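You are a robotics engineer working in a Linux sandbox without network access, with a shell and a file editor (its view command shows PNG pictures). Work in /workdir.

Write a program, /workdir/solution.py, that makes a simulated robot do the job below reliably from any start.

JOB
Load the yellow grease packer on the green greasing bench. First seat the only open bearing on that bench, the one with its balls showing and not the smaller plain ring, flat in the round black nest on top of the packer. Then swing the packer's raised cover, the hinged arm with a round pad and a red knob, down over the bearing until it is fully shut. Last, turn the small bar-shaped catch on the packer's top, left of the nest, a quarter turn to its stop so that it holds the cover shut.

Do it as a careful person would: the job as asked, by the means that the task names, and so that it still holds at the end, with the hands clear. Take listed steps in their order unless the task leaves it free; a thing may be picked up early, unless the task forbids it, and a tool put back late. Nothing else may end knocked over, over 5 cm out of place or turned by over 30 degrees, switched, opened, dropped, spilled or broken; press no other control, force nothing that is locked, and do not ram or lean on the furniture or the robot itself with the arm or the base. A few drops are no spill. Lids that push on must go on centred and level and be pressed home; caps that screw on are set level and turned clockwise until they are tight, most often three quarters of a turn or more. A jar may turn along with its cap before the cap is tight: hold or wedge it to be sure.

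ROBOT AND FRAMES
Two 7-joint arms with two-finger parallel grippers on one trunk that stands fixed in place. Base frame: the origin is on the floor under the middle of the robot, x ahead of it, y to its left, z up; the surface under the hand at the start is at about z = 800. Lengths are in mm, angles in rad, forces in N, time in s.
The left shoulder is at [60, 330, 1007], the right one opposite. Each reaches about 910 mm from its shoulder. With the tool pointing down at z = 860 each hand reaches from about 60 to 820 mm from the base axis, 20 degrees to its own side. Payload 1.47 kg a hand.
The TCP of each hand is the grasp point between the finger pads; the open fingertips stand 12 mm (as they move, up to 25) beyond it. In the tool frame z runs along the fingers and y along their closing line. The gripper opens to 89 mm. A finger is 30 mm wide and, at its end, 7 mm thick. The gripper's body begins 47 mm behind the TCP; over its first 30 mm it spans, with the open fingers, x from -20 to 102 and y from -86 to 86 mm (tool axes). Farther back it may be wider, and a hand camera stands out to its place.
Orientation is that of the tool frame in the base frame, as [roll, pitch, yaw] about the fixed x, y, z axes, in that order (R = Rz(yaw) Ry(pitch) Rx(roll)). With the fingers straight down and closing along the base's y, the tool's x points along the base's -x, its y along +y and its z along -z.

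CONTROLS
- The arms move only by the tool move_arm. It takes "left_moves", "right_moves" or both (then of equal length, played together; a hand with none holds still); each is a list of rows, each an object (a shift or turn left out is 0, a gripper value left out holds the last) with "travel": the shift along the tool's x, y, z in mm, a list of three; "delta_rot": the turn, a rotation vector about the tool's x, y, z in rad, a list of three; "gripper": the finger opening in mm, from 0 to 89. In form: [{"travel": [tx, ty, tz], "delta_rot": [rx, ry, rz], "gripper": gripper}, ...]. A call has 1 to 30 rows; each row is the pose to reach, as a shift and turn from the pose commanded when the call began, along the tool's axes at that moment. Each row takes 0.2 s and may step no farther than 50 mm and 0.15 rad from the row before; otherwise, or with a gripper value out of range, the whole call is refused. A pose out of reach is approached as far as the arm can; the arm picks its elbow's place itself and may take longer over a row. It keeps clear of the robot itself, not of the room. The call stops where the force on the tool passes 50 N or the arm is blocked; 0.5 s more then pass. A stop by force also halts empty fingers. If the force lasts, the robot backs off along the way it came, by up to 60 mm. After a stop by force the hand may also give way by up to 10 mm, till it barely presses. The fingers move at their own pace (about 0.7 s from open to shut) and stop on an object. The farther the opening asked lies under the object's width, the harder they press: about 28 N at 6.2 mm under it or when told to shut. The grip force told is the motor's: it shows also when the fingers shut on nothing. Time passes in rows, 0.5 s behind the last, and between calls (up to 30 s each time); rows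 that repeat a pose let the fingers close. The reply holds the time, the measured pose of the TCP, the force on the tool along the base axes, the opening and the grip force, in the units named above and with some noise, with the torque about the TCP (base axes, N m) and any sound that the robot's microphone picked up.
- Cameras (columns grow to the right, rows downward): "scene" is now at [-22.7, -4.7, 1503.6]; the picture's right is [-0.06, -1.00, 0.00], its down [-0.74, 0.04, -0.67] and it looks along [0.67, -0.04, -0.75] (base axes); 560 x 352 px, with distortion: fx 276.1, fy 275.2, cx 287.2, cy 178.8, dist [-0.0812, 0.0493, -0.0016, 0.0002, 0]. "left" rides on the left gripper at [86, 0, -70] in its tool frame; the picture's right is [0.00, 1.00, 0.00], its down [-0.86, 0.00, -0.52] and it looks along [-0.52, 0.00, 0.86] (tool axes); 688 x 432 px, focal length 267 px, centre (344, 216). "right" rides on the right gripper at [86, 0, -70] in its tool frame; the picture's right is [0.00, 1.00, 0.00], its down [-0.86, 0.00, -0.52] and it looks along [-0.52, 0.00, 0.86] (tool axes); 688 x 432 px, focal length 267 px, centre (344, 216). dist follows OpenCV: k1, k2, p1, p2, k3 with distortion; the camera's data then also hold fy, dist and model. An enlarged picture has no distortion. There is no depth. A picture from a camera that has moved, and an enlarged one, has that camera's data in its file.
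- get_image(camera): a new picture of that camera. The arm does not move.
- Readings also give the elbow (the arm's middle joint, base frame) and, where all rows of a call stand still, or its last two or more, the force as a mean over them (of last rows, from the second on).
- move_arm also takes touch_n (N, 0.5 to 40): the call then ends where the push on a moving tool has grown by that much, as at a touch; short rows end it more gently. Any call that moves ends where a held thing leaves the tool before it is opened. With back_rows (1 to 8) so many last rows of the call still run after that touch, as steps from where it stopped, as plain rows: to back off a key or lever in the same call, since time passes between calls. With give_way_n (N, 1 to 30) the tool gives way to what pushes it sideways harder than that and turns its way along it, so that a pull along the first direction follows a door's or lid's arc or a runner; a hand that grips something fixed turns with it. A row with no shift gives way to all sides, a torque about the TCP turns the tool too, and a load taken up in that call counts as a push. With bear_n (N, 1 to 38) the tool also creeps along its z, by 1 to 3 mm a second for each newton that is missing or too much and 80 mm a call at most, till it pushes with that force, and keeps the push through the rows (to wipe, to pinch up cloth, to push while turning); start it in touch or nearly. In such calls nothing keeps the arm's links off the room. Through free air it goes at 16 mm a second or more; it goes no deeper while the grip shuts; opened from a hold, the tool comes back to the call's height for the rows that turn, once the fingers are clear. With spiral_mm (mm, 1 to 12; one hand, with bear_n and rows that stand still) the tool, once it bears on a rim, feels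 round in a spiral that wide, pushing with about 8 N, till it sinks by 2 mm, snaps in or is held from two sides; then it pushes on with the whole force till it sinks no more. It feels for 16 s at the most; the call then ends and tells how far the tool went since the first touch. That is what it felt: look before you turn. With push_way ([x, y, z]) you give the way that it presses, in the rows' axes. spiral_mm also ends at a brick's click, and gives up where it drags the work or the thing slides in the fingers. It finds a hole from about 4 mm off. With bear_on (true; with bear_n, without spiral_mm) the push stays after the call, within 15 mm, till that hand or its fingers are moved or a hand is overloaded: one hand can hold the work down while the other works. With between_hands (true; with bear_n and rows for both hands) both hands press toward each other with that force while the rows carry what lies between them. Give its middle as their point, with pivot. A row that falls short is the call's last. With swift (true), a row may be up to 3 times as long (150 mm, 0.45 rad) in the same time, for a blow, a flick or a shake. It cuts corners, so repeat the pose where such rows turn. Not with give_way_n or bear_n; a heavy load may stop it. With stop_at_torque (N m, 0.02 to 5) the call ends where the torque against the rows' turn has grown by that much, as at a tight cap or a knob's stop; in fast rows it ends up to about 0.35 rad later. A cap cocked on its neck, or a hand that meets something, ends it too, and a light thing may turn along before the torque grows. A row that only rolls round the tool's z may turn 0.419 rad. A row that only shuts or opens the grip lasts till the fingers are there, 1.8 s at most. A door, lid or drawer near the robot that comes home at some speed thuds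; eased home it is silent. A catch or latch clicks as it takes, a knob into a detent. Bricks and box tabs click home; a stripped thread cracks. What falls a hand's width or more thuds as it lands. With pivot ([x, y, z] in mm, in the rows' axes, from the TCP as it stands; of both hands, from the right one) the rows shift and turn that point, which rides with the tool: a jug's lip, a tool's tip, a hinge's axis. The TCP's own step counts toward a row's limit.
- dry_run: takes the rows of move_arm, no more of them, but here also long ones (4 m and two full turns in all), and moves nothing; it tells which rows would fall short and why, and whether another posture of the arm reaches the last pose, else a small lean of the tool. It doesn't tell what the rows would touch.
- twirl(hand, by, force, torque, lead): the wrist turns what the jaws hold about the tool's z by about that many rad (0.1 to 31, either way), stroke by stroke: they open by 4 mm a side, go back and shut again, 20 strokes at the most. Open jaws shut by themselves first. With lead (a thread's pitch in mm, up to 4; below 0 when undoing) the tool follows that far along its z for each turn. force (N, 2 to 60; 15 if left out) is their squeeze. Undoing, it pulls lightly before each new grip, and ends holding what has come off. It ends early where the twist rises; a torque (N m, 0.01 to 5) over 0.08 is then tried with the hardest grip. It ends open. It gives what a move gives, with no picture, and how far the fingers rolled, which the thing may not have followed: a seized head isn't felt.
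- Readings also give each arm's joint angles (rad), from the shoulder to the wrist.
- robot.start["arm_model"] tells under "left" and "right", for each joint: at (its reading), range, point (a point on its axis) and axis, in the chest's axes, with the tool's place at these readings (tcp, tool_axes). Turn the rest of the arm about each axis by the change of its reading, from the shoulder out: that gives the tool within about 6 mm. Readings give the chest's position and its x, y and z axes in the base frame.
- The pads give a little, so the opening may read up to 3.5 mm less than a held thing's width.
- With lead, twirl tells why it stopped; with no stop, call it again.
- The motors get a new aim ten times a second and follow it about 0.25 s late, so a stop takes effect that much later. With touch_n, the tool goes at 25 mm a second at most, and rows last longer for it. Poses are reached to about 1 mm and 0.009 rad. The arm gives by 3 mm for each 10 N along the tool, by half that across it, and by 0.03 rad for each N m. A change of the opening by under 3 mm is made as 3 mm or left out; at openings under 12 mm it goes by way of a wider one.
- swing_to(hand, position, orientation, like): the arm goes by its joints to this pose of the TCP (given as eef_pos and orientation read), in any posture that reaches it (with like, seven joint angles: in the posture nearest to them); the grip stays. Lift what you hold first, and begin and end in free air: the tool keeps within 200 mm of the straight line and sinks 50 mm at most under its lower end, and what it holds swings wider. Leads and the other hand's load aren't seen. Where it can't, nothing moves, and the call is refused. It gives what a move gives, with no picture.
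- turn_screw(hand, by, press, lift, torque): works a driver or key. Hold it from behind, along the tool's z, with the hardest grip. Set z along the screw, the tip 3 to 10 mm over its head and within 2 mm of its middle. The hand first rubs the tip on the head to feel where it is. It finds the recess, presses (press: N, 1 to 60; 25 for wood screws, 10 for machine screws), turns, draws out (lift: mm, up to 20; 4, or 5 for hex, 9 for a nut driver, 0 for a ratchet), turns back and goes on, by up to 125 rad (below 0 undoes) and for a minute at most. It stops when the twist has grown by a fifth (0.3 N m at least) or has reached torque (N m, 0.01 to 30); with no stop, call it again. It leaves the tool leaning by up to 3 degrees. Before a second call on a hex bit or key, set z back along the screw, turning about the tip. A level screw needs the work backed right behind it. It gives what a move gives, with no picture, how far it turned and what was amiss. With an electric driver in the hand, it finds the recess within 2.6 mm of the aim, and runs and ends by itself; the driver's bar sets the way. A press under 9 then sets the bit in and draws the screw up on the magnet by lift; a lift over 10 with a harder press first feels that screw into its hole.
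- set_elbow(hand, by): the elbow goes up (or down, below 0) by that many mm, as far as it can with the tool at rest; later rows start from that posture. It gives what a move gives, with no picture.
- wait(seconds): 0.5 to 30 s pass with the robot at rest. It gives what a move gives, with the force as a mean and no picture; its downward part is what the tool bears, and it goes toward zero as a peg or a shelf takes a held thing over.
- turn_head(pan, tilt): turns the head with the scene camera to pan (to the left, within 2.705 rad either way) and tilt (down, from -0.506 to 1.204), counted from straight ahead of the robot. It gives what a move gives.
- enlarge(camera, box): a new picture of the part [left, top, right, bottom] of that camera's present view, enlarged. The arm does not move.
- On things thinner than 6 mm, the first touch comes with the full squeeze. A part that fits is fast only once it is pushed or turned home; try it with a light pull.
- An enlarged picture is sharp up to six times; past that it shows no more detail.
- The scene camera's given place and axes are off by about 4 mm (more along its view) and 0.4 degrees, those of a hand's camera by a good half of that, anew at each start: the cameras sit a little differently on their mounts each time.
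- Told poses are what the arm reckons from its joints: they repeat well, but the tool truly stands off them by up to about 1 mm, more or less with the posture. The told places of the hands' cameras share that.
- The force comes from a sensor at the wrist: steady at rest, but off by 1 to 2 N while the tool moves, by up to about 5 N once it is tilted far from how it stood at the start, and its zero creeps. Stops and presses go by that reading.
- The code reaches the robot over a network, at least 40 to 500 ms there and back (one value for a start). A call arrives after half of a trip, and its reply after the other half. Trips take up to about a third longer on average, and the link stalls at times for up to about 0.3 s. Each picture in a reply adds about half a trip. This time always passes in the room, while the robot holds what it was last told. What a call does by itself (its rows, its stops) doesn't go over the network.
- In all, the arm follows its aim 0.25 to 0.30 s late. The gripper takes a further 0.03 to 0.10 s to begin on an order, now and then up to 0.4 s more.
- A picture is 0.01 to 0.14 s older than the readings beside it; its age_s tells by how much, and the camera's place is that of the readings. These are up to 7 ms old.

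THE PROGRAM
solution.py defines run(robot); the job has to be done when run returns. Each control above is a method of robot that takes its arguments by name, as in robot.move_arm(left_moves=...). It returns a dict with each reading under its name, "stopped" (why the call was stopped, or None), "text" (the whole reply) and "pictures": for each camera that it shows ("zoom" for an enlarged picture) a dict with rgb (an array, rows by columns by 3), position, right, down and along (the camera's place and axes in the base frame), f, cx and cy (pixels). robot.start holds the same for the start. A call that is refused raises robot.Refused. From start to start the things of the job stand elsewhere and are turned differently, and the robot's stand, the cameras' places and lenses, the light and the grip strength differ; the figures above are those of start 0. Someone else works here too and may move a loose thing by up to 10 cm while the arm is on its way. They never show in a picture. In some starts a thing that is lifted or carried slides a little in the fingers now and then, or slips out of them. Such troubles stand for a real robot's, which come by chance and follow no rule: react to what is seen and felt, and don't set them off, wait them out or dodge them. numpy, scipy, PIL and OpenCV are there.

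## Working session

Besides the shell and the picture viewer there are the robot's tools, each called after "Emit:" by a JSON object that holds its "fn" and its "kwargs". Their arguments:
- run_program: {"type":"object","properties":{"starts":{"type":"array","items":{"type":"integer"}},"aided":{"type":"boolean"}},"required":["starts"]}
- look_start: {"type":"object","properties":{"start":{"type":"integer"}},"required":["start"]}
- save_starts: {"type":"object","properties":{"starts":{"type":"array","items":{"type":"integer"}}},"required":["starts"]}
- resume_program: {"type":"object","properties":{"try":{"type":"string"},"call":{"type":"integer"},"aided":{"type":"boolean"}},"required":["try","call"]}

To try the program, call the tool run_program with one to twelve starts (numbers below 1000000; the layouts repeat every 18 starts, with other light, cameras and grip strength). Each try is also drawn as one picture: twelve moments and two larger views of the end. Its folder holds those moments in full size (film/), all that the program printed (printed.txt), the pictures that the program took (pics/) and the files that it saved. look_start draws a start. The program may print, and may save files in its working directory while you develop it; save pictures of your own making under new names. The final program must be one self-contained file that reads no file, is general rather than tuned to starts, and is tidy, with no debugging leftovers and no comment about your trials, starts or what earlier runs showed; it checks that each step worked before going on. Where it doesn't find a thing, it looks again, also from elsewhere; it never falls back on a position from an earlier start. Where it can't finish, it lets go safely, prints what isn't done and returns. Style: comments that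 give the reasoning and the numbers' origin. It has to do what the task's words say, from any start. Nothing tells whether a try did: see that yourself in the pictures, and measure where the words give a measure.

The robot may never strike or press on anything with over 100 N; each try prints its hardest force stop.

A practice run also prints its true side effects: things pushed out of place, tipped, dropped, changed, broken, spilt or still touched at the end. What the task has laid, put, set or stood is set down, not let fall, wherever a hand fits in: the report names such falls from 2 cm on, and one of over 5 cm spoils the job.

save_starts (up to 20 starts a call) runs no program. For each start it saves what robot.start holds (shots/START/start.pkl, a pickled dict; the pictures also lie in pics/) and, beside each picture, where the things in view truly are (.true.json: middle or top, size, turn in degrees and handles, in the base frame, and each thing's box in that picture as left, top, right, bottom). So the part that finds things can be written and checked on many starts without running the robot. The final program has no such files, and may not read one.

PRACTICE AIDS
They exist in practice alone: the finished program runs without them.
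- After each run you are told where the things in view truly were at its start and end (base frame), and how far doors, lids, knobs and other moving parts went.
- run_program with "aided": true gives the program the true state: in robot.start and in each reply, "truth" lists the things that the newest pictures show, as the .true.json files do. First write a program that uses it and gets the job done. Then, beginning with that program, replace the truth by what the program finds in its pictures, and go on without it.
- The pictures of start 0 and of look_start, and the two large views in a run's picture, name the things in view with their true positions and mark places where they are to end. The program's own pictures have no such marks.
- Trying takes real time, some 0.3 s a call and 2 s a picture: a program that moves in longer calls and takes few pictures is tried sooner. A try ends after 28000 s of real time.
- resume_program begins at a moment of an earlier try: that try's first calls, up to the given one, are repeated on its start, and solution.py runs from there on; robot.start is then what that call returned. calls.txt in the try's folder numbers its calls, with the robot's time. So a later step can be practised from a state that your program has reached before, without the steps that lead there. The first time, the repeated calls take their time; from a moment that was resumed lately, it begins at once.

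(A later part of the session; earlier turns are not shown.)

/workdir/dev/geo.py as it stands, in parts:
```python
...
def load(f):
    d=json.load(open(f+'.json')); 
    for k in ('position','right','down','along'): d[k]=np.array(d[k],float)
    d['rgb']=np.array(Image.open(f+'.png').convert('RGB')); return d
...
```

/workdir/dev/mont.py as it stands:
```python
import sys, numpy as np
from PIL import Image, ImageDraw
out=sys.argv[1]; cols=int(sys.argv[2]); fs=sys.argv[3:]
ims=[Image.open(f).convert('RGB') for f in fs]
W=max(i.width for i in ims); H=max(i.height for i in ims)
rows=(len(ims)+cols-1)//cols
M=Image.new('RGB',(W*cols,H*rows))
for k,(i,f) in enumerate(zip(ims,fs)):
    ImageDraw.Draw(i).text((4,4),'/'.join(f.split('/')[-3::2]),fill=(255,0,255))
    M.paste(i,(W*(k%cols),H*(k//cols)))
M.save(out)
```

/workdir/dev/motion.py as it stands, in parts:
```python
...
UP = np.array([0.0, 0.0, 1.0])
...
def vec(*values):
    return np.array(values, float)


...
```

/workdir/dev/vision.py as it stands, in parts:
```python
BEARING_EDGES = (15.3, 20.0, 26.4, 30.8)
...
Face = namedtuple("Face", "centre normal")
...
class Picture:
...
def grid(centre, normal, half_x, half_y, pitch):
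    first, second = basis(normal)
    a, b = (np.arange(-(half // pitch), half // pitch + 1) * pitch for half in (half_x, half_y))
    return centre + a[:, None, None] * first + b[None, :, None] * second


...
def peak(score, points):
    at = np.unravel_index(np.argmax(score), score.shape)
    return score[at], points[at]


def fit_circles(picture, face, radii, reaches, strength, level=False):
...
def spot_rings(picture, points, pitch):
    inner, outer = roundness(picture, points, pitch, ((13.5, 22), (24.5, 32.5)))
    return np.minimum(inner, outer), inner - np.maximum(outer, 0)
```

```bash
cd /workdir && cat dev/vision.py && cat dev/t_head.py && cat dev/geo.py && cat solution.py
```

```text
BEARING_EDGES = (15.3, 20.0, 26.4, 30.8)
RING_R = 21.0
NEST_R = 43.0

Face = namedtuple("Face", "centre normal")


def unit(v):
    return v / np.linalg.norm(v)


def basis(normal):
    first = unit(np.cross((0, 1, 0), normal))
    return first, np.cross(normal, first)


class Picture:
    def __init__(self, data):
        self.rgb = np.asarray(data["rgb"], np.float32)
        self.eye = np.array(data["position"], float)
        self.axes = np.array([data["right"], data["down"], data["along"]], float)
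        self.focal = vec(data["f"], data.get("fy", data["f"]))
        self.middle = vec(data["cx"], data["cy"])
        self.dist = data.get("dist", (0, 0, 0, 0, 0))

    def pixel(self, points):
        seen = (points - self.eye) @ self.axes.T
        x, y = np.moveaxis(seen[..., :2] / np.maximum(seen[..., 2:], 1.0), -1, 0).clip(-3, 3)
        k1, k2, p1, p2, k3 = self.dist
        r2 = x * x + y * y
        gain = 1 + r2 * (k1 + r2 * (k2 + r2 * k3))
        bent = np.stack([x * gain + 2 * p1 * x * y + p2 * (r2 + 2 * x * x),
                         y * gain + 2 * p2 * x * y + p1 * (r2 + 2 * y * y)], -1)
        return self.middle + self.focal * bent

    def scale(self, point):
        return self.focal[0] / np.linalg.norm(point - self.eye)

    def colours(self, points, blur=0.0):
        sigma = blur * self.scale(points.reshape(-1, 3).mean(0))
        rgb = cv2.GaussianBlur(self.rgb, (0, 0), sigma) if sigma > 0.4 else self.rgb
        at = (self.pixel(points) - 0.5).astype(np.float32).reshape(-1, points.shape[-2], 2)
        found = cv2.remap(rgb, at, None, cv2.INTER_LINEAR, borderValue=(np.nan,) * 3)
        return found.reshape(points.shape)


def grid(centre, normal, half_x, half_y, pitch):
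    first, second = basis(normal)
    a, b = (np.arange(-(half // pitch), half // pitch + 1) * pitch for half in (half_x, half_y))
    return centre + a[:, None, None] * first + b[None, :, None] * second


def band(low, high, pitch):
    a = np.arange(-(high // pitch) - 1, high // pitch + 2) * pitch
    place = a[:, None] + 1j * a[None, :]
    weight = np.clip(np.minimum(np.abs(place) - low, high - np.abs(place)) / pitch + 0.5, 0, 1)
    return (weight / weight.sum()).astype(np.float32), np.angle(place).astype(np.float32)


def roundness(picture, points, pitch, bands):
    view = np.sqrt(picture.colours(points, 0.4 * pitch))
    across, along = np.gradient(view, axis=(0, 1))
    floor = (across ** 2 + along ** 2).sum(2) + 0.15
    cosine = np.nan_to_num((across ** 2 - along ** 2).sum(2) / floor)
    sine = np.nan_to_num(2 * (across * along).sum(2) / floor)
    scores = []
    for low, high in bands:
        weight, angle = band(low, high, pitch)
        scores.append(cv2.filter2D(cosine, -1, weight * np.cos(2 * angle), borderType=cv2.BORDER_CONSTANT)
                      + cv2.filter2D(sine, -1, weight * np.sin(2 * angle), borderType=cv2.BORDER_CONSTANT))
    return scores


def peak(score, points):
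    at = np.unravel_index(np.argmax(score), score.shape)
    return score[at], points[at]


def fit_circles(picture, face, radii, reaches, strength, level=False):
    angles = np.linspace(0, 2 * np.pi, 90, endpoint=False)
    blur = max(0.25, 0.6 / picture.scale(face.centre))
    for reach in reaches:
        first, second = basis(face.normal)
        outward = np.outer(np.cos(angles), first) + np.outer(np.sin(angles), second)
        steps = np.linspace(-reach, reach, 41)
        points = face.centre + (np.array(radii)[:, None, None] + steps)[..., None] * outward[:, None]
        edge = np.nan_to_num(strength(picture.colours(points, blur))) / (steps[1] - steps[0])
        best = edge.argmax(2)
        ring, spoke = np.nonzero((best > 0) & (best < 40) & (edge.max(2) > 0.25 * np.median(edge.max(2)) + 1e-6))
        if len(ring) < 30 * len(radii):
            return face, 0.0
        rays, wanted = points[ring, spoke, best[ring, spoke]] - picture.eye, np.array(radii)[ring]

        def moved(change, start=face):
            tilt = 0 if level else (change[3] * first + change[4] * second) / BEARING_R
            return Face(start.centre + change[:3], unit(start.normal + tilt))

        def misses(change):
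            centre, normal = moved(change)
            hits = picture.eye + rays * ((centre - picture.eye) @ normal / (rays @ normal))[:, None]
            return np.linalg.norm(hits - centre, axis=1) - wanted

        result = least_squares(misses, np.zeros(3 if level else 5), loss="cauchy", f_scale=reach / 5, max_nfev=30)
        face = moved(result.x)
    return face, np.sum(np.abs(result.fun) < 0.6) / (len(radii) * len(angles))


def any_edge(colours):
    return np.linalg.norm(np.gradient(np.sqrt(colours), axis=-2), axis=-1)


def yellowness(colours):
    red, green, blue = np.moveaxis(colours, -1, 0)
    return (np.minimum(red, 1.3 * green) - blue) / (red + blue + 30)


def into_yellow(colours):
    return np.gradient(yellowness(colours), axis=-1)


def spot_nest(picture):
    pitch = 3.0
    points = grid(vec(600, 0, BENCH + NEST_RIM - 4), UP, 330, 480, pitch)
    view = np.nan_to_num(picture.colours(points))
    yellow = (yellowness(view) > 0.25).astype(np.float32)
    black = ((view.max(2) < 0.6 * np.median(view[yellow > 0].max(1))) & (yellow == 0)).astype(np.float32)
    score = cv2.filter2D(yellow, -1, band(50, 66, pitch)[0]) * cv2.filter2D(black, -1, band(-9, 42, pitch)[0])
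    return peak(score, points)


def plate_heading(picture, nest, around, spread):
    foot = vec(nest[0], nest[1], BENCH + 2)
    depths, places = np.arange(-100, -70, 0.5), np.linspace(-165, 95, 66)
    scores = []
    headings = around + np.linspace(-spread, spread, 61)
    for heading in headings:
        ahead, left, _ = turn(UP, heading).T
        colours = picture.colours(foot + depths[:, None, None] * ahead + places[:, None] * left)
        green = np.nan_to_num(colours[..., 1] - colours[..., 0]).clip(0, None).mean(1)
        scores.append((green[:-5] - green[5:]).max())
    return headings[np.argmax(scores)]


def spot_rings(picture, points, pitch):
    inner, outer = roundness(picture, points, pitch, ((13.5, 22), (24.5, 32.5)))
    return np.minimum(inner, outer), inner - np.maximum(outer, 0)
import sys,pickle,json,time; sys.path.insert(0,'dev')
exec(open('dev/motion.py').read()); exec(open('dev/vision.py').read())
np.set_printoptions(suppress=True,precision=1,linewidth=200)
for i in range(18):
    st=pickle.load(open(f'shots/{i}/start.pkl','rb')); P=Picture(st['pictures']['scene'])
    T={t['name']:t for t in json.load(open(f'shots/{i}/pics/000_scene.true.json'))['things']}
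    N=np.array(T['grease packer nest']['top']); B=np.array(T['open bearing']['centre'])
    s,n=spot_nest(P); h=plate_heading(P,n,0,0.7); h=plate_heading(P,n,h,0.05)
    pts=grid(vec(n[0]-60,n[1],814),UP,340,700,2.5)
    a,b=roundness(P,pts,2.5,((12,24),(24,35)))
    out=[]
    for sc in (np.minimum(a,b)+0.0,a+b):
      o=[]
      for k in range(4):
        v,p=peak(sc,pts); sc[np.linalg.norm(pts-p,axis=2)<40]=-1
        o.append(f"{v:.2f}"+('B' if np.linalg.norm(p-B)<20 else f'({p[0]:.0f},{p[1]:.0f})'))
      out.append(' '.join(o))
    print(i,f'{s:.2f}',(n-N)[:2],f'{np.degrees(h):.1f}',' | '.join(out))
import json, numpy as np, cv2
from PIL import Image
def load(f):
    d=json.load(open(f+'.json')); 
    for k in ('position','right','down','along'): d[k]=np.array(d[k],float)
    d['rgb']=np.array(Image.open(f+'.png').convert('RGB')); return d
def ray(p,u,v):
    x=(u-p['cx'])/p['f']; y=(v-p['cy'])/p.get('fy',p['f'])
    if 'dist' in p:
        K=np.array([[p['f'],0,p['cx']],[0,p['fy'],p['cy']],[0,0,1.]])
        x,y=cv2.undistortPoints(np.array([[[u,v]]],float),K,np.array(p['dist'],float))[0,0]
    d=p['along']+x*p['right']+y*p['down']; return d/np.linalg.norm(d)
def onz(p,u,v,z,ax=2):
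    d=ray(p,u,v); return p['position']+d*(z-p['position'][ax])/d[ax]
def tri(*obs):
    A=np.zeros((3,3)); b=np.zeros(3)
    for p,u,v in obs:
        d=ray(p,u,v); M=np.eye(3)-np.outer(d,d); A+=M; b+=M@p['position']
    X=np.linalg.solve(A,b)
    return X.round(1),[round(float(np.linalg.norm(np.cross(X-p['position'],ray(p,u,v)))),1) for p,u,v in obs]
def proj(p,X):
    X=np.asarray(X,float)-p['position']; z=X@p['along']; x=X@p['right']/z; y=X@p['down']/z
    if 'dist' in p:
        k1,k2,p1,p2,k3=p['dist']; r=x*x+y*y; g=1+k1*r+k2*r*r+k3*r**3
        x,y=x*g+2*p1*x*y+p2*(r+2*x*x), y*g+p1*(r+2*y*y)+2*p2*x*y
    return np.stack([p['cx']+p['f']*x,p['cy']+p.get('fy',p['f'])*y],-1)
import itertools
from collections import namedtuple

import cv2
import numpy as np
from scipy.ndimage import map_coordinates
from scipy.optimize import least_squares
from scipy.spatial.transform import Rotation

UP = np.array([0.0, 0.0, 1.0])
BENCH = 800.0
BEARING_R, BEARING_H = 31.0, 16.0
NEST_FLOOR, NEST_RIM = 68.0, 76.0
FIXTURES = {
    "plate": (-86, 186, -176, 106, 5),
    "body": (-64, 161, -84, 81, 60),
    "catch": (-83, -17, 45, 61, 144),
    "pipe": (45, 85, -90, -38, 125),
    "pump": (10, 95, -160, -88, 142),
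    "cartridge": (105, 170, -158, -92, 175),
    "lever": (-15, 65, -192, -158, 345),
    "nest": (-43, 43, -43, 43, 76),
    "cover": (105, 182, -32, 32, 296),
    "freezer": (-90, 280, 223, 680, 365),
    "freezer foot": (-32, -5, 193, 225, 30),
    "freezer back foot": (200, 230, 193, 225, 30),
    "freezer switch": (-120, -88, 243, 287, 222),
    "freezer handle": (-143, -88, 333, 357, 268),
    "dispenser": (-20, 130, -450, -300, 290),
    "balance": (-110, 280, -800, -500, 340),
}


class Trouble(Exception):
    pass


def vec(*values):
    return np.array(values, float)


def turn(axis, angle):
    x, y, z = axis
    k = np.array([[0, -z, y], [z, 0, -x], [-y, x, 0]])
    return np.eye(3) + np.sin(angle) * k + (1 - np.cos(angle)) * k @ k


class Pose(namedtuple("Pose", "p yaw lean")):
    @property
    def axes(self):
        return turn(UP, self.yaw) @ turn((0, 1, 0), -self.lean) @ np.diag([-1.0, 1.0, -1.0])

    def shifted(self, by):
        return self._replace(p=self.p + by)

    def backed(self, by):
        return self.shifted(-by * self.axes[:, 2])

    def at_height(self, z):
        return self.shifted((z - self.p[2]) * UP)


def between(a, b, step):
    count = max(np.linalg.norm(b.p - a.p) / step, np.hypot(b.yaw - a.yaw, b.lean - a.lean) / 0.12, 1)
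    shares = np.linspace(0, 1, int(np.ceil(count)) + 1)[1:]
    return [Pose(*(u + s * (v - u) for u, v in zip(a, b))) for s in shares]


def tip_length(opening):
    return np.interp(opening, [0, 22, 40, 58, 68, 76, 89], [25, 25.3, 24.5, 22, 19.6, 17.1, 12.6])


def hand_balls(opening):
    tip, half = tip_length(opening), opening / 2
    balls = [(91, 0, -79, 21), (68, 0, -97, 10), (50, 0, -110, 10)]
    balls += [(-46, 0, z, 21) for z in (-90, -106)]
    balls += [(0, 0, z, 42) for z in (-165, -195, -220)] + [(0, -48, -165, 12)]
    for s in (-1, 1):
        balls += [(x, s * (half + 3.5), tip - 3.5, 3.5) for x in (-11.5, 0, 11.5)]
        balls += [(x, s * (half + 7), tip - d, 7) for x in (-9, 9) for d in (16, 27, 38)]
        balls += [(0, s * (half + y), tip - d, 10) for y, d in ((13, 49), (24, 62), (35, 75))]
        balls += [(x, s * 36, z, 18) for x in (-16, 16) for z in (-63, -85)]
        balls += [(0, s * 18, z, 39) for z in (-90, -115, -135)]
    return np.array(balls, float)


class Packer:
    def __init__(self, x, y, yaw):
        self.origin, self.yaw, self.axes = vec(x, y, BENCH), yaw, turn(UP, yaw)
        self.boxes = dict(FIXTURES)

    def place(self, *local):
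        return self.origin + np.asarray(local, float) @ self.axes.T

    def local(self, points):
        return (points - self.origin) @ self.axes

    def clearance(self, balls, ignore=()):
        boxes = np.array([box for name, box in self.boxes.items() if name not in ignore], float)
        p = self.local(balls[:, :3])[:, None]
        low, high = np.c_[boxes[:, 0], boxes[:, 2], np.zeros(len(boxes))], boxes[:, [1, 3, 4]]
        gaps = np.linalg.norm(p - np.clip(p, low, high), axis=2) - balls[:, 3:]
        return gaps.min()


class Hand:
    def __init__(self, robot, side):
        self.robot, self.side, self.sign = robot, side, 1 if side == "left" else -1
        model, chest = robot.start["arm_model"][side], np.array(robot.start["chest position"])
        self.rest, self.limits = np.array(model["at"]), np.array(model["range"])
        self.joint_points = np.array(model["point"]) + chest
        self.joint_axes = np.array([a / np.linalg.norm(a) for a in np.array(model["axis"])])
        self.rest_tcp, self.rest_axes = np.array(model["tcp"]) + chest, np.array(model["tool_axes"]).T
        self.pose = Pose(self.rest_tcp, 0.0, 0.0)
        self.home = Pose(vec(270, self.sign * 420, 1180), self.sign * 0.9, 0.0)
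        self.note(robot.start, 0.0)

    def note(self, reply, yaw):
        self.reply = reply
        self.axes = Rotation.from_euler("xyz", reply[f"{self.side}_orientation"]).as_matrix()
        closing = np.arctan2(-self.axes[0, 1], self.axes[1, 1])
        yaw += (closing - yaw + np.pi) % (2 * np.pi) - np.pi
        lean = np.arctan2(-self.axes[2, 0], -self.axes[2, 2])
        self.pose = Pose(np.array(reply[f"{self.side}_eef_pos"], float), yaw, lean)
        self.joints = np.array(reply[f"{self.side}_joint angles"], float)
        self.opening = reply[f"{self.side}_gripper_width"]
        self.squeeze = reply[f"{self.side}_grip_force"]
        self.force = np.array(reply.get(f"{self.side}_mean force", reply[f"{self.side}_contact_force"]), float)

    def forward(self, joints):
        rot, shift, points, axes = np.eye(3), np.zeros(3), [], []
        for point, axis, angle in zip(self.joint_points, self.joint_axes, joints - self.rest):
            points.append(rot @ point + shift)
            axes.append(rot @ axis)
            own = turn(axis, angle)
            shift, rot = shift + rot @ (point - own @ point), rot @ own
        return rot @ self.rest_tcp + shift, rot @ self.rest_axes, np.array(points), np.array(axes)

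    def solve(self, joints, pose):
        joints, goal = joints.copy(), pose.axes
        for _ in range(12):
            tcp, axes, points, spins = self.forward(joints)
            error = np.r_[(pose.p - tcp) / 300, np.cross(axes.T, goal.T).sum(0) / 2]
            if np.abs(error).max() < 3e-3:
                stretch = np.linalg.norm(points[4] - points[0])
                inside = np.all((joints > self.limits[:, 0] + 0.03) & (joints < self.limits[:, 1] - 0.03))
                return joints if inside and stretch < 640 else None
            jac = np.vstack([np.cross(spins, tcp - points).T / 300, spins.T])
            joints += jac.T @ np.linalg.solve(jac @ jac.T + 1e-3 * np.eye(6), error)
        return None

    def arm_balls(self, joints):
        _, _, points, spins = self.forward(joints)
        wrist, flange = points[4], points[6]
        fore = spins[4] * np.sign(spins[4] @ (points[3] - wrist))
        crown = flange + (wrist - flange) @ spins[6] * spins[6]
        balls = [(*(wrist + d * fore), 48) for d in range(0, 350, 50)]
        balls += [(*(wrist + d * fore + s * spins[5]), 40) for d in (0, 55, 110) for s in (-50, 50)]
        return np.array(balls + [(*crown, 46), (*((crown + wrist) / 2), 46)])

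    def room(self, packer, stops, opening, ignore=(), start=None):
        pose, joints = start or (self.pose, self.joints)
        shape, least = hand_balls(opening), np.inf
        for stop in stops:
            for row in between(pose, stop, 20):
                joints = self.solve(joints, row)
                if joints is None:
                    return -np.inf, None
                hand = np.c_[row.p + shape[:, :3] @ row.axes.T, shape[:, 3]]
                least = min(least, packer.clearance(hand, ignore), packer.clearance(self.arm_balls(joints)) - 10)
            pose = stop
        return least, (pose, joints)

    def play(self, poses, grip=None, **options):
        while poses:
            batch, poses = poses[:22], poses[22:]
            rows = [{"travel": (self.axes.T @ (pose.p - self.pose.p)).tolist(),
                     "delta_rot": Rotation.from_matrix(self.axes.T @ pose.axes).as_rotvec().tolist()}
                    for pose in batch]
            if grip is not None:
                rows[0]["gripper"] = float(grip)
            reply = self.robot.move_arm(**{f"{self.side}_moves": rows}, **options)
            self.note(reply, batch[-1].yaw if not reply["stopped"] else (self.pose.yaw + batch[-1].yaw) / 2)
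            LOG(self, batch[-1], reply)
            if reply["stopped"]:
                return reply["stopped"]
            if poses and np.linalg.norm(self.pose.p - batch[-1].p) > 10:
                return "out of reach"
        return None

    def move(self, *stops, step=35, **options):
        poses, last = [], self.pose
        for stop in stops:
            poses += between(last, stop, step)
            last = stop
        return self.play(poses, **options)

    def grip(self, opening):
        reply = self.robot.move_arm(**{f"{self.side}_moves": [{"gripper": float(opening)}] * 3})
        self.note(reply, self.pose.yaw)
        LOG(self, self.pose, reply)


def LOG(h, goal, r):
    print(f"{r['t']:6.1f} {h.side[0]} goal", goal.p.round(1), round(goal.yaw, 2), round(goal.lean, 2), "err", (h.pose.p - goal.p).round(1),
          "F", h.force.round(1), "w", h.opening, h.squeeze, "j3,7", h.joints[[2, 6]], (r["stopped"] or "")[:110],
          {k: v for k, v in r.items() if "heard" in k or "reach" in k} or "")
def T(rep,name):
    for t in rep['truth']:
        if t['name']==name: return t
def holding(point, at, yaw, lean):
    pose=Pose(np.zeros(3),yaw,lean)
    return pose.shifted(at-pose.axes@point)
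def run(robot):
    global LOG
    np.set_printoptions(suppress=True)
    L,R=Hand(robot,'left'),Hand(robot,'right')
    N=np.array(T(robot.start,'grease packer nest')['top']); B=np.array(T(robot.start,'open bearing')['centre'])
    L.move(L.home)
    yaw=-0.3
    def look(zoom=True):
        r=robot.get_image(camera='scene')
        r=robot.get_image(camera='right')
        t=T(r,'open bearing'); print('      bearing',t and (t['centre'],t['tilt'],t['foot_top_z']),'tcp',R.pose.p)
    R.move(Pose(vec(B[0],B[1],1000),yaw,0),Pose(vec(B[0],B[1],920),yaw,0),grip=76)
    R.move(Pose(vec(B[0],B[1],850),yaw,0)); R.move(Pose(vec(B[0],B[1],829),yaw,0),touch_n=5,step=10)
    R.grip(50)
    b=R.axes.T@(B-8*UP-R.pose.p); print('b',b)
    R.move(Pose(vec(B[0],B[1],990),yaw,0),Pose(vec(N[0],N[1],990),yaw,0),Pose(vec(N[0],N[1],915),yaw,0)); look()
    LOG=lambda *a:None
    ahead=turn(UP,yaw)[:,0]; side=turn(UP,yaw)[:,1]
    for dx,dy in ((0,0),(1,0),(0,1),(-1,0),(0,-1),(1.5,1.5),(-1.5,-1.5),(1.5,-1.5),(-1.5,1.5),(0,2.5),(2.5,0)):
        c=N+8*UP+dx*ahead+dy*side; tip=0.16; out=[]
        def rec(s): out.append(f"{(R.pose.p+R.axes@b-N-8*UP)@turn(UP,yaw)}"+('T' if s else '')+f" F{R.force.round(0)}")
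        np.set_printoptions(precision=1,suppress=True)
        g=holding(b,c+2.5*ahead+8*UP,yaw,tip); R.move(g); R.move(g)
        rec(R.move(holding(b,c+2.5*ahead+1.8*UP,yaw,tip),touch_n=2.5,step=1.5))
        rec(R.move(R.pose.shifted(-5*ahead),touch_n=2.5,step=0.5))
        edge=b+vec(31,0,-2); at=R.pose.p+R.axes@edge-0.3*ahead
        rec(R.play([holding(edge,at,yaw,l) for l in np.linspace(tip,0,9)[1:]],touch_n=5))
        rec(R.move(R.pose.shifted(-9*UP),touch_n=6,step=1.5))
        print('OFFSET',dx,dy,*out)
        look()
        R.move(R.pose.at_height(915),step=5)
```

View /workdir/start0/pics/000_scene.png

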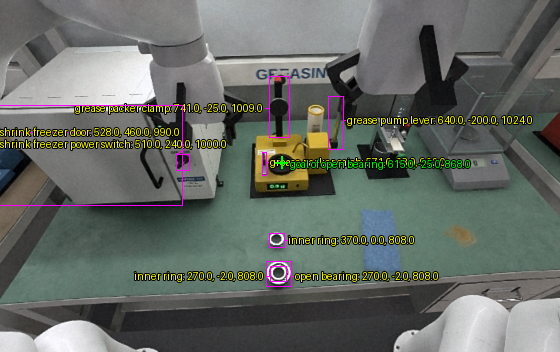

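```bash
cd /workdir && for d in runs/*; do echo $d; ls $d $d/pics | tr '\n' ' ' | cut -c1-900; echo; done; cat shots/7/pics/000_scene.true.json | head -c 3500
```

```text
runs/002_start0
runs/002_start0: calls.txt film film.png pics printed.txt solution.py  runs/002_start0/pics: 000_left.json 000_left.png 000_right.json 000_right.png 000_scene.json 000_scene.png 003_left.json 003_left.png 006_left.json 006_left.png 007_zoom.json 007_zoom.png 009_left.json 009_left.png 010_zoom.json 010_zoom.png 012_left.json 012_left.png 013_zoom.json 013_zoom.png 016_left.json 016_left.png 019_zoom.json 019_zoom.png 020_zoom.json 020_zoom.png 

runs/003_start7
runs/003_start7: calls.txt film film.png pics printed.txt solution.py  runs/003_start7/pics: 000_left.json 000_left.png 000_right.json 000_right.png 000_scene.json 000_scene.png 003_right.json 003_right.png 006_right.json 006_right.png 007_zoom.json 007_zoom.png 009_right.json 009_right.png 010_zoom.json 010_zoom.png 012_right.json 012_right.png 015_right.json 015_right.png 016_zoom.json 016_zoom.png 018_right.json 018_right.png 019_zoom.json 019_zoom.png 022_right.json 022_right.png 023_zoom.json 023_zoom.png 025_right.json 025_right.png 027_right.json 027_right.png 030_scene.json 030_scene.png 

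runs/004_start0
runs/004_start0: calls.txt film film.png pics printed.txt solution.py  runs/004_start0/pics: 000_left.json 000_left.png 000_right.json 000_right.png 000_scene.json 000_scene.png 005_zoom.json 005_zoom.png 006_right.json 006_right.png 008_zoom.json 008_zoom.png 009_right.json 009_right.png 011_zoom.json 011_zoom.png 012_right.json 012_right.png 014_zoom.json 014_zoom.png 016_right.json 016_right.png 019_zoom.json 019_zoom.png 020_right.json 020_right.png 

runs/005_start0
runs/005_start0: calls.txt film film.png pics printed.txt solution.py  runs/005_start0/pics: 000_left.json 000_left.png 000_right.json 000_right.png 000_scene.json 000_scene.png 007_zoom.json 007_zoom.png 008_scene.json 008_scene.png 010_zoom.json 010_zoom.png 011_scene.json 011_scene.png 013_zoom.json 013_zoom.png 014_scene.json 014_scene.png 016_zoom.json 016_zoom.png 017_scene.json 017_scene.png 019_zoom.json 019_zoom.png 020_scene.json 020_scene.png 022_zoom.json 022_zoom.png 023_scene.json 023_scene.png 024_left.json 024_left.png 

runs/006_start0
runs/006_start0: calls.txt film film.png pics printed.txt solution.py  runs/006_start0/pics: 000_left.json 000_left.png 000_right.json 000_right.png 000_scene.json 000_scene.png 005_right.json 005_right.png 009_right.json 009_right.png 010_scene.json 010_scene.png 012_scene.json 012_scene.png 014_scene.json 014_scene.png 015_right.json 015_right.png 019_scene.json 019_scene.png 022_scene.json 022_scene.png 024_scene.json 024_scene.png 027_scene.json 027_scene.png 030_scene.json 030_scene.png 031_right.json 031_right.png 033_scene.json 033_scene.png 036_scene.json 036_scene.png 039_left.json 039_left.png 044_left.json 044_left.png 046_scene.json 046_scene.png 048_scene.json 048_scene.png 050_scene.json 050_scene.png 052_scene.json 052_scene.png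 054_scene.json 054_scene.png 056_scene.json 056_scene.png 058_left.json 058_left.png 061_left.json 061_left.png 063_scene.json 063_scene.png 064_z

runs/007_start0
runs/007_start0: calls.txt film film.png pics printed.txt solution.py  runs/007_start0/pics: 000_left.json 000_left.png 000_right.json 000_right.png 000_scene.json 000_scene.png 

runs/008_start8
runs/008_start8: calls.txt film film.png pics printed.txt solution.py  runs/008_start8/pics: 000_left.json 000_left.png 000_right.json 000_right.png 000_scene.json 000_scene.png 004_right.json 004_right.png 006_right.json 006_right.png 007_zoom.json 007_zoom.png 010_right.json 010_right.png 013_zoom.json 013_zoom.png 016_zoom.json 016_zoom.png 018_zoom.json 018_zoom.png 021_zoom.json 021_zoom.png 025_zoom.json 025_zoom.png 033_zoom.json 033_zoom.png 041_zoom.json 041_zoom.png 049_zoom.json 049_zoom.png 057_zoom.json 057_zoom.png 063_zoom.json 063_zoom.png 070_zoom.json 070_zoom.png 076_zoom.json 076_zoom.png 084_zoom.json 084_zoom.png 091_zoom.json 091_zoom.png 093_right.json 093_right.png 

runs/009_start8
runs/009_start8: calls.txt film film.png pics printed.txt solution.py  runs/009_start8/pics: 000_left.json 000_left.png 000_right.json 000_right.png 000_scene.json 000_scene.png 009_scene.json 009_scene.png 010_right.json 010_right.png 018_scene.json 018_scene.png 019_right.json 019_right.png 029_scene.json 029_scene.png 030_right.json 030_right.png 040_scene.json 040_scene.png 041_right.json 041_right.png 051_scene.json 051_scene.png 052_right.json 052_right.png 062_scene.json 062_scene.png 063_right.json 063_right.png 073_scene.json 073_scene.png 074_right.json 074_right.png 084_scene.json 084_scene.png 085_right.json 085_right.png 095_scene.json 095_scene.png 096_right.json 096_right.png 105_scene.json 105_scene.png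 106_right.json 106_right.png 115_scene.json 115_scene.png 116_right.json 116_right.png 125_scene.json 125_scene.png 126_right.json 126_right.png 

{"time_s": 0.0, "things": [{"name": "open bearing", "centre": [660.0, 143.0, 808.0], "size": [62.0, 59.0, 16.0], "yaw": 155.0, "tilt": 0, "foot_top_z": [800.0, 816.0], "box": [236, 217, 254, 233]}, {"name": "grease packer nest", "top": [615.0, -25.0, 868.0], "size": [63.0, 63.0], "yaw": -90.0}, {"name": "grease packer clamp", "centre": [741.0, -25.0, 1009.0], "handles": [[772.0, -25.0, 1078.0]], "moves": "turns", "axis": [0.0, 1.0, 0.0], "pivot": [728.0, -25.0, 898.0], "now": 95.0, "shut_open": [0.0, 95.0], "box": [281, 140, 301, 196]}, {"name": "grease packer catch", "centre": [571.0, 28.0, 922.0], "handles": [[580.0, 28.0, 931.0]], "moves": "turns", "axis": [0.0, 0.0, -1.0], "pivot": [580.0, 28.0, 910.0], "now": 90.0, "shut_open": [0.0, 90.0], "box": [272, 210, 277, 232]}, {"name": "grease pump lever", "centre": [640.0, -200.0, 1024.0], "handles": [[627.0, -200.0, 1097.0]], "moves": "turns", "axis": [0.0, -1.0, 0.0], "pivot": [660.0, -200.0, 910.0], "now": -0.0, "shut_open": [0.0, 50.0], "box": [339, 158, 354, 208]}, {"name": "shrink freezer power switch", "centre": [510.0, 240.0, 1000.0], "handles": [[503.0, 240.0, 1000.0]], "moves": "turns", "axis": [1.0, 0.0, 0.0], "pivot": [522.0, 240.0, 1000.0], "now": 90.0, "shut_open": [0.0, 90.0], "box": [191, 210, 204, 225]}, {"name": "steel ball", "centre": [670.0, -400.0, 1028.0], "size": [14.0, 14.0, 14.0], "yaw": 90.0, "tilt": 0, "foot_top_z": [1021.0, 1035.0]}, {"name": "grease rag", "centre": [360.0, -298.0, 801.0], "corners": [[253.0, -330.0, 801.0], [450.0, -367.0, 801.0], [466.0, -269.0, 801.0], [270.0, -232.0, 801.0]], "top_z": 808.0, "own_corners": [[270.0, -232.0, 801.0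], [271.0, -233.0, 803.0], [466.0, -272.0, 802.0], [466.0, -269.0, 801.0]], "lies_open": 0.53, "box": [369, 270, 418, 344]}, {"name": "steel ball", "centre": [670.0, -400.0, 1014.0], "size": [14.0, 14.0, 14.0], "yaw": 90.0, "tilt": 0, "foot_top_z": [1007.0, 1021.0]}, {"name": "steel ball", "centre": [670.0, -400.0, 1000.0], "size": [14.0, 14.0, 14.0], "yaw": 90.0, "tilt": 0, "foot_top_z": [993.0, 1007.0]}]}
```

```bash
cd /workdir && cat > dev/layouts.py <<'EOF'
import json,numpy as np,glob
for i in range(18):
    T=[]
    for f in glob.glob(f'shots/{i}/pics/*.true.json'): T+=json.load(open(f))['things']
    N=[t for t in T if t['name']=='grease packer nest'][0]['top']
    B=[t for t in T if t['name']=='open bearing'][0]['centre']
    Rg={tuple(t['centre']) for t in T if 'ring' in t['name'] and t['name']!='open bearing' and 'centre' in t}
    print(i,'N',N[:2],'B',B[:2],'local',(np.array(B)-N)[:2],'rings',[(r[0]-N[0],r[1]-N[1]) for r in Rg if r[1]>-900 and np.hypot(r[0]-B[0],r[1]-B[1])>3])
EOF
python3 dev/layouts.py; python3 dev/mont.py /tmp/m1.png 2 runs/008_start8/pics/004_right.png runs/008_start8/pics/006_right.png runs/008_start8/pics/007_zoom.png runs/008_start8/pics/010_right.png runs/008_start8/pics/013_zoom.png runs/008_start8/pics/016_zoom.png
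```

```text
0 N [615.0, -25.0] B [270.0, -2.0] local [-345.   23.] rings [(-245.0, 25.0)]
1 N [615.0, -25.0] B [282.0, -45.0] local [-333.  -20.] rings [(-245.0, 222.0)]
2 N [615.0, -25.0] B [496.0, -32.0] local [-119.   -7.] rings []
3 N [615.0, -75.0] B [301.0, -9.0] local [-314.   66.] rings []
4 N [665.0, -25.0] B [375.0, -160.0] local [-290. -135.] rings []
5 N [615.0, -25.0] B [451.0, 377.0] local [-164.  402.] rings []
6 N [665.0, -25.0] B [528.0, 228.0] local [-137.  253.] rings [(-245.0, 302.0)]
7 N [615.0, -25.0] B [660.0, 143.0] local [ 45. 168.] rings []
8 N [615.0, -25.0] B [378.0, -21.0] local [-237.    4.] rings [(-245.0, 267.0)]
9 N [615.0, 25.0] B [363.0, -79.0] local [-252. -104.] rings []
10 N [565.0, -25.0] B [247.0, -178.0] local [-318. -153.] rings [(-245.0, 5.0)]
11 N [615.0, 25.0] B [446.0, 18.0] local [-169.   -7.] rings []
12 N [615.0, -25.0] B [448.0, 105.0] local [-167.  130.] rings [(-245.0, 199.0)]
13 N [615.0, -75.0] B [313.0, -74.0] local [-302.    1.] rings []
14 N [565.0, -25.0] B [296.0, -162.0] local [-269. -137.] rings []
15 N [665.0, 25.0] B [525.0, 50.0] local [-140.   25.] rings [(-245.0, 20.0)]
16 N [565.0, 25.0] B [409.0, 244.0] local [-156.  219.] rings [(-245.0, 229.0)]
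17 N [615.0, -25.0] B [468.0, 4.0] local [-147.   29.] rings []
```

View /tmp/m1.png

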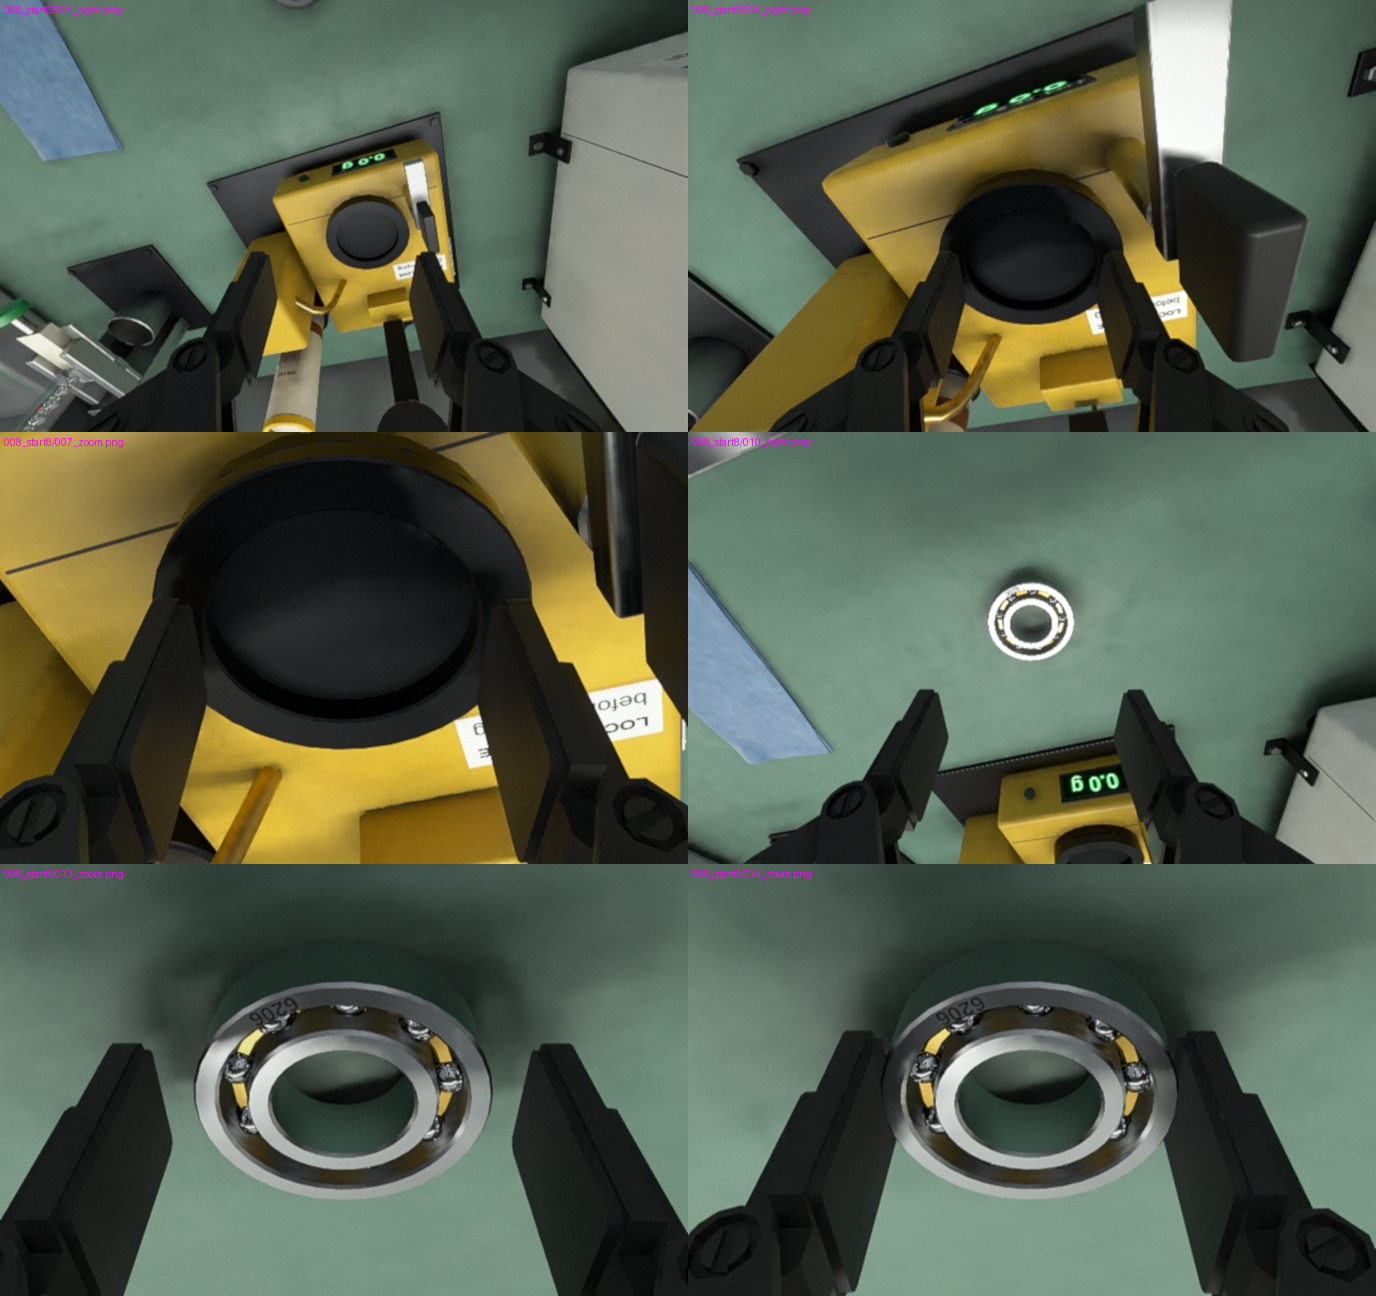

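```bash
cd /workdir && cat > dev/t_fit.py <<'EOF'
import sys,pickle,json,time; sys.path.insert(0,'dev')
import geo
exec(open('dev/motion.py').read()); exec(open('dev/vision.py').read())
np.set_printoptions(suppress=True,precision=2,linewidth=200)
def P(f): return Picture(geo.load(f))
B=vec(378,-21,816)
for f in ('010_right','013_zoom','016_zoom'):
    p=P('runs/008_start8/pics/'+f)
    t=time.time()
    pts=grid(B+vec(7,-4,0),UP,30,30,1.0)
    s,_=spot_rings(p,pts,1.0); v,c=peak(s,pts)
    face,q=fit_circles(p,Face(c,UP),BEARING_EDGES,(2.2,1.5,1.0),any_edge)
    face2,q2=fit_circles(p,Face(c,UP),BEARING_EDGES,(2.2,1.5,1.0),any_edge,level=True)
    print(f,p.eye,f'{v:.2f}',c-B,face.centre-B,face.normal,q,'|',face2.centre-B,q2,time.time()-t)
N=vec(615,-25,876)
for f in ('004_right','006_right','007_zoom'):
    p=P('runs/008_start8/pics/'+f)
    for R in (42,42.5,43,43.5):
        face,q=fit_circles(p,Face(N+vec(3,-2,0),UP),(R,),(7,3,1.5),into_yellow,level=True)
        print(f,p.eye,R,face.centre-N,q)
EOF
python3 dev/t_fit.py; cat runs/008_start8/calls.txt | head -30
```

```text
010_right [295.8   3.  990.8] 0.56 [ 1. -2.  0.] [ 0.08 -1.    0.61] [-0.03  0.01  1.  ] 0.6944444444444444 | [-0.25 -0.89  1.33] 0.7027777777777777 0.1256422996520996
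013_zoom [295.5   4.1 900. ] 0.47 [ 2. -2.  0.] [-0.05 -1.11  1.23] [-0.03  0.01  1.  ] 0.7972222222222223 | [-0.76 -0.67  2.42] 0.6722222222222223 0.10327315330505371
016_zoom [295.5   4.  900.1] 0.44 [ 2. -2.  0.] [ 0.22 -1.46  1.2 ] [-0.02  0.01  1.  ] 0.7583333333333333 | [-0.83 -1.02  2.44] 0.6833333333333333 0.10573387145996094
004_right [ 452.9   -0.1 1102.6] 42 [-2.09  0.32  1.35] 0.7888888888888889
004_right [ 452.9   -0.1 1102.6] 42.5 [-0.23 -0.   -1.17] 0.7666666666666667
004_right [ 452.9   -0.1 1102.6] 43 [ 1.69 -0.14 -3.91] 0.8111111111111111
004_right [ 452.9   -0.1 1102.6] 43.5 [ 3.62 -0.5  -6.7 ] 0.7666666666666667
006_right [532.3   0.1 974.4] 42 [-2.22 -0.27  3.09] 0.7222222222222222
006_right [532.3   0.1 974.4] 42.5 [-1.25 -0.56  1.96] 0.6777777777777778
006_right [532.3   0.1 974.4] 43 [-0.27 -0.84  0.8 ] 0.7
006_right [532.3   0.1 974.4] 43.5 [ 0.6  -1.15 -0.28] 0.7222222222222222
007_zoom [532.3   0.1 974.7] 42 [-2.86 -0.07  4.2 ] 0.7666666666666667
007_zoom [532.3   0.1 974.7] 42.5 [-1.89 -0.36  3.06] 0.7666666666666667
007_zoom [532.3   0.1 974.7] 43 [-0.96 -0.64  1.98] 0.7666666666666667
007_zoom [532.3   0.1 974.7] 43.5 [-0.01 -0.93  0.83] 0.7666666666666667
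1 2.5 s move_arm
2 5.7 s move_arm
3 6.0 s get_image
4 8.2 s move_arm
5 8.4 s get_image
6 8.7 s enlarge
7 12.2 s move_arm
8 12.5 s get_image
9 14.6 s move_arm
10 16.2 s move_arm
11 16.4 s enlarge
12 18.3 s move_arm
13 18.5 s enlarge
14 19.6 s move_arm
15 19.8 s enlarge
16 23.7 s move_arm
17 23.9 s enlarge
18 25.0 s move_arm
19 26.0 s move_arm
20 28.4 s move_arm
21 28.6 s enlarge
22 30.3 s move_arm
23 31.2 s move_arm
24 32.2 s move_arm
25 34.1 s move_arm
26 45.5 s move_arm
27 45.7 s enlarge
28 47.4 s move_arm
29 48.4 s move_arm
30 49.3 s move_arm
```

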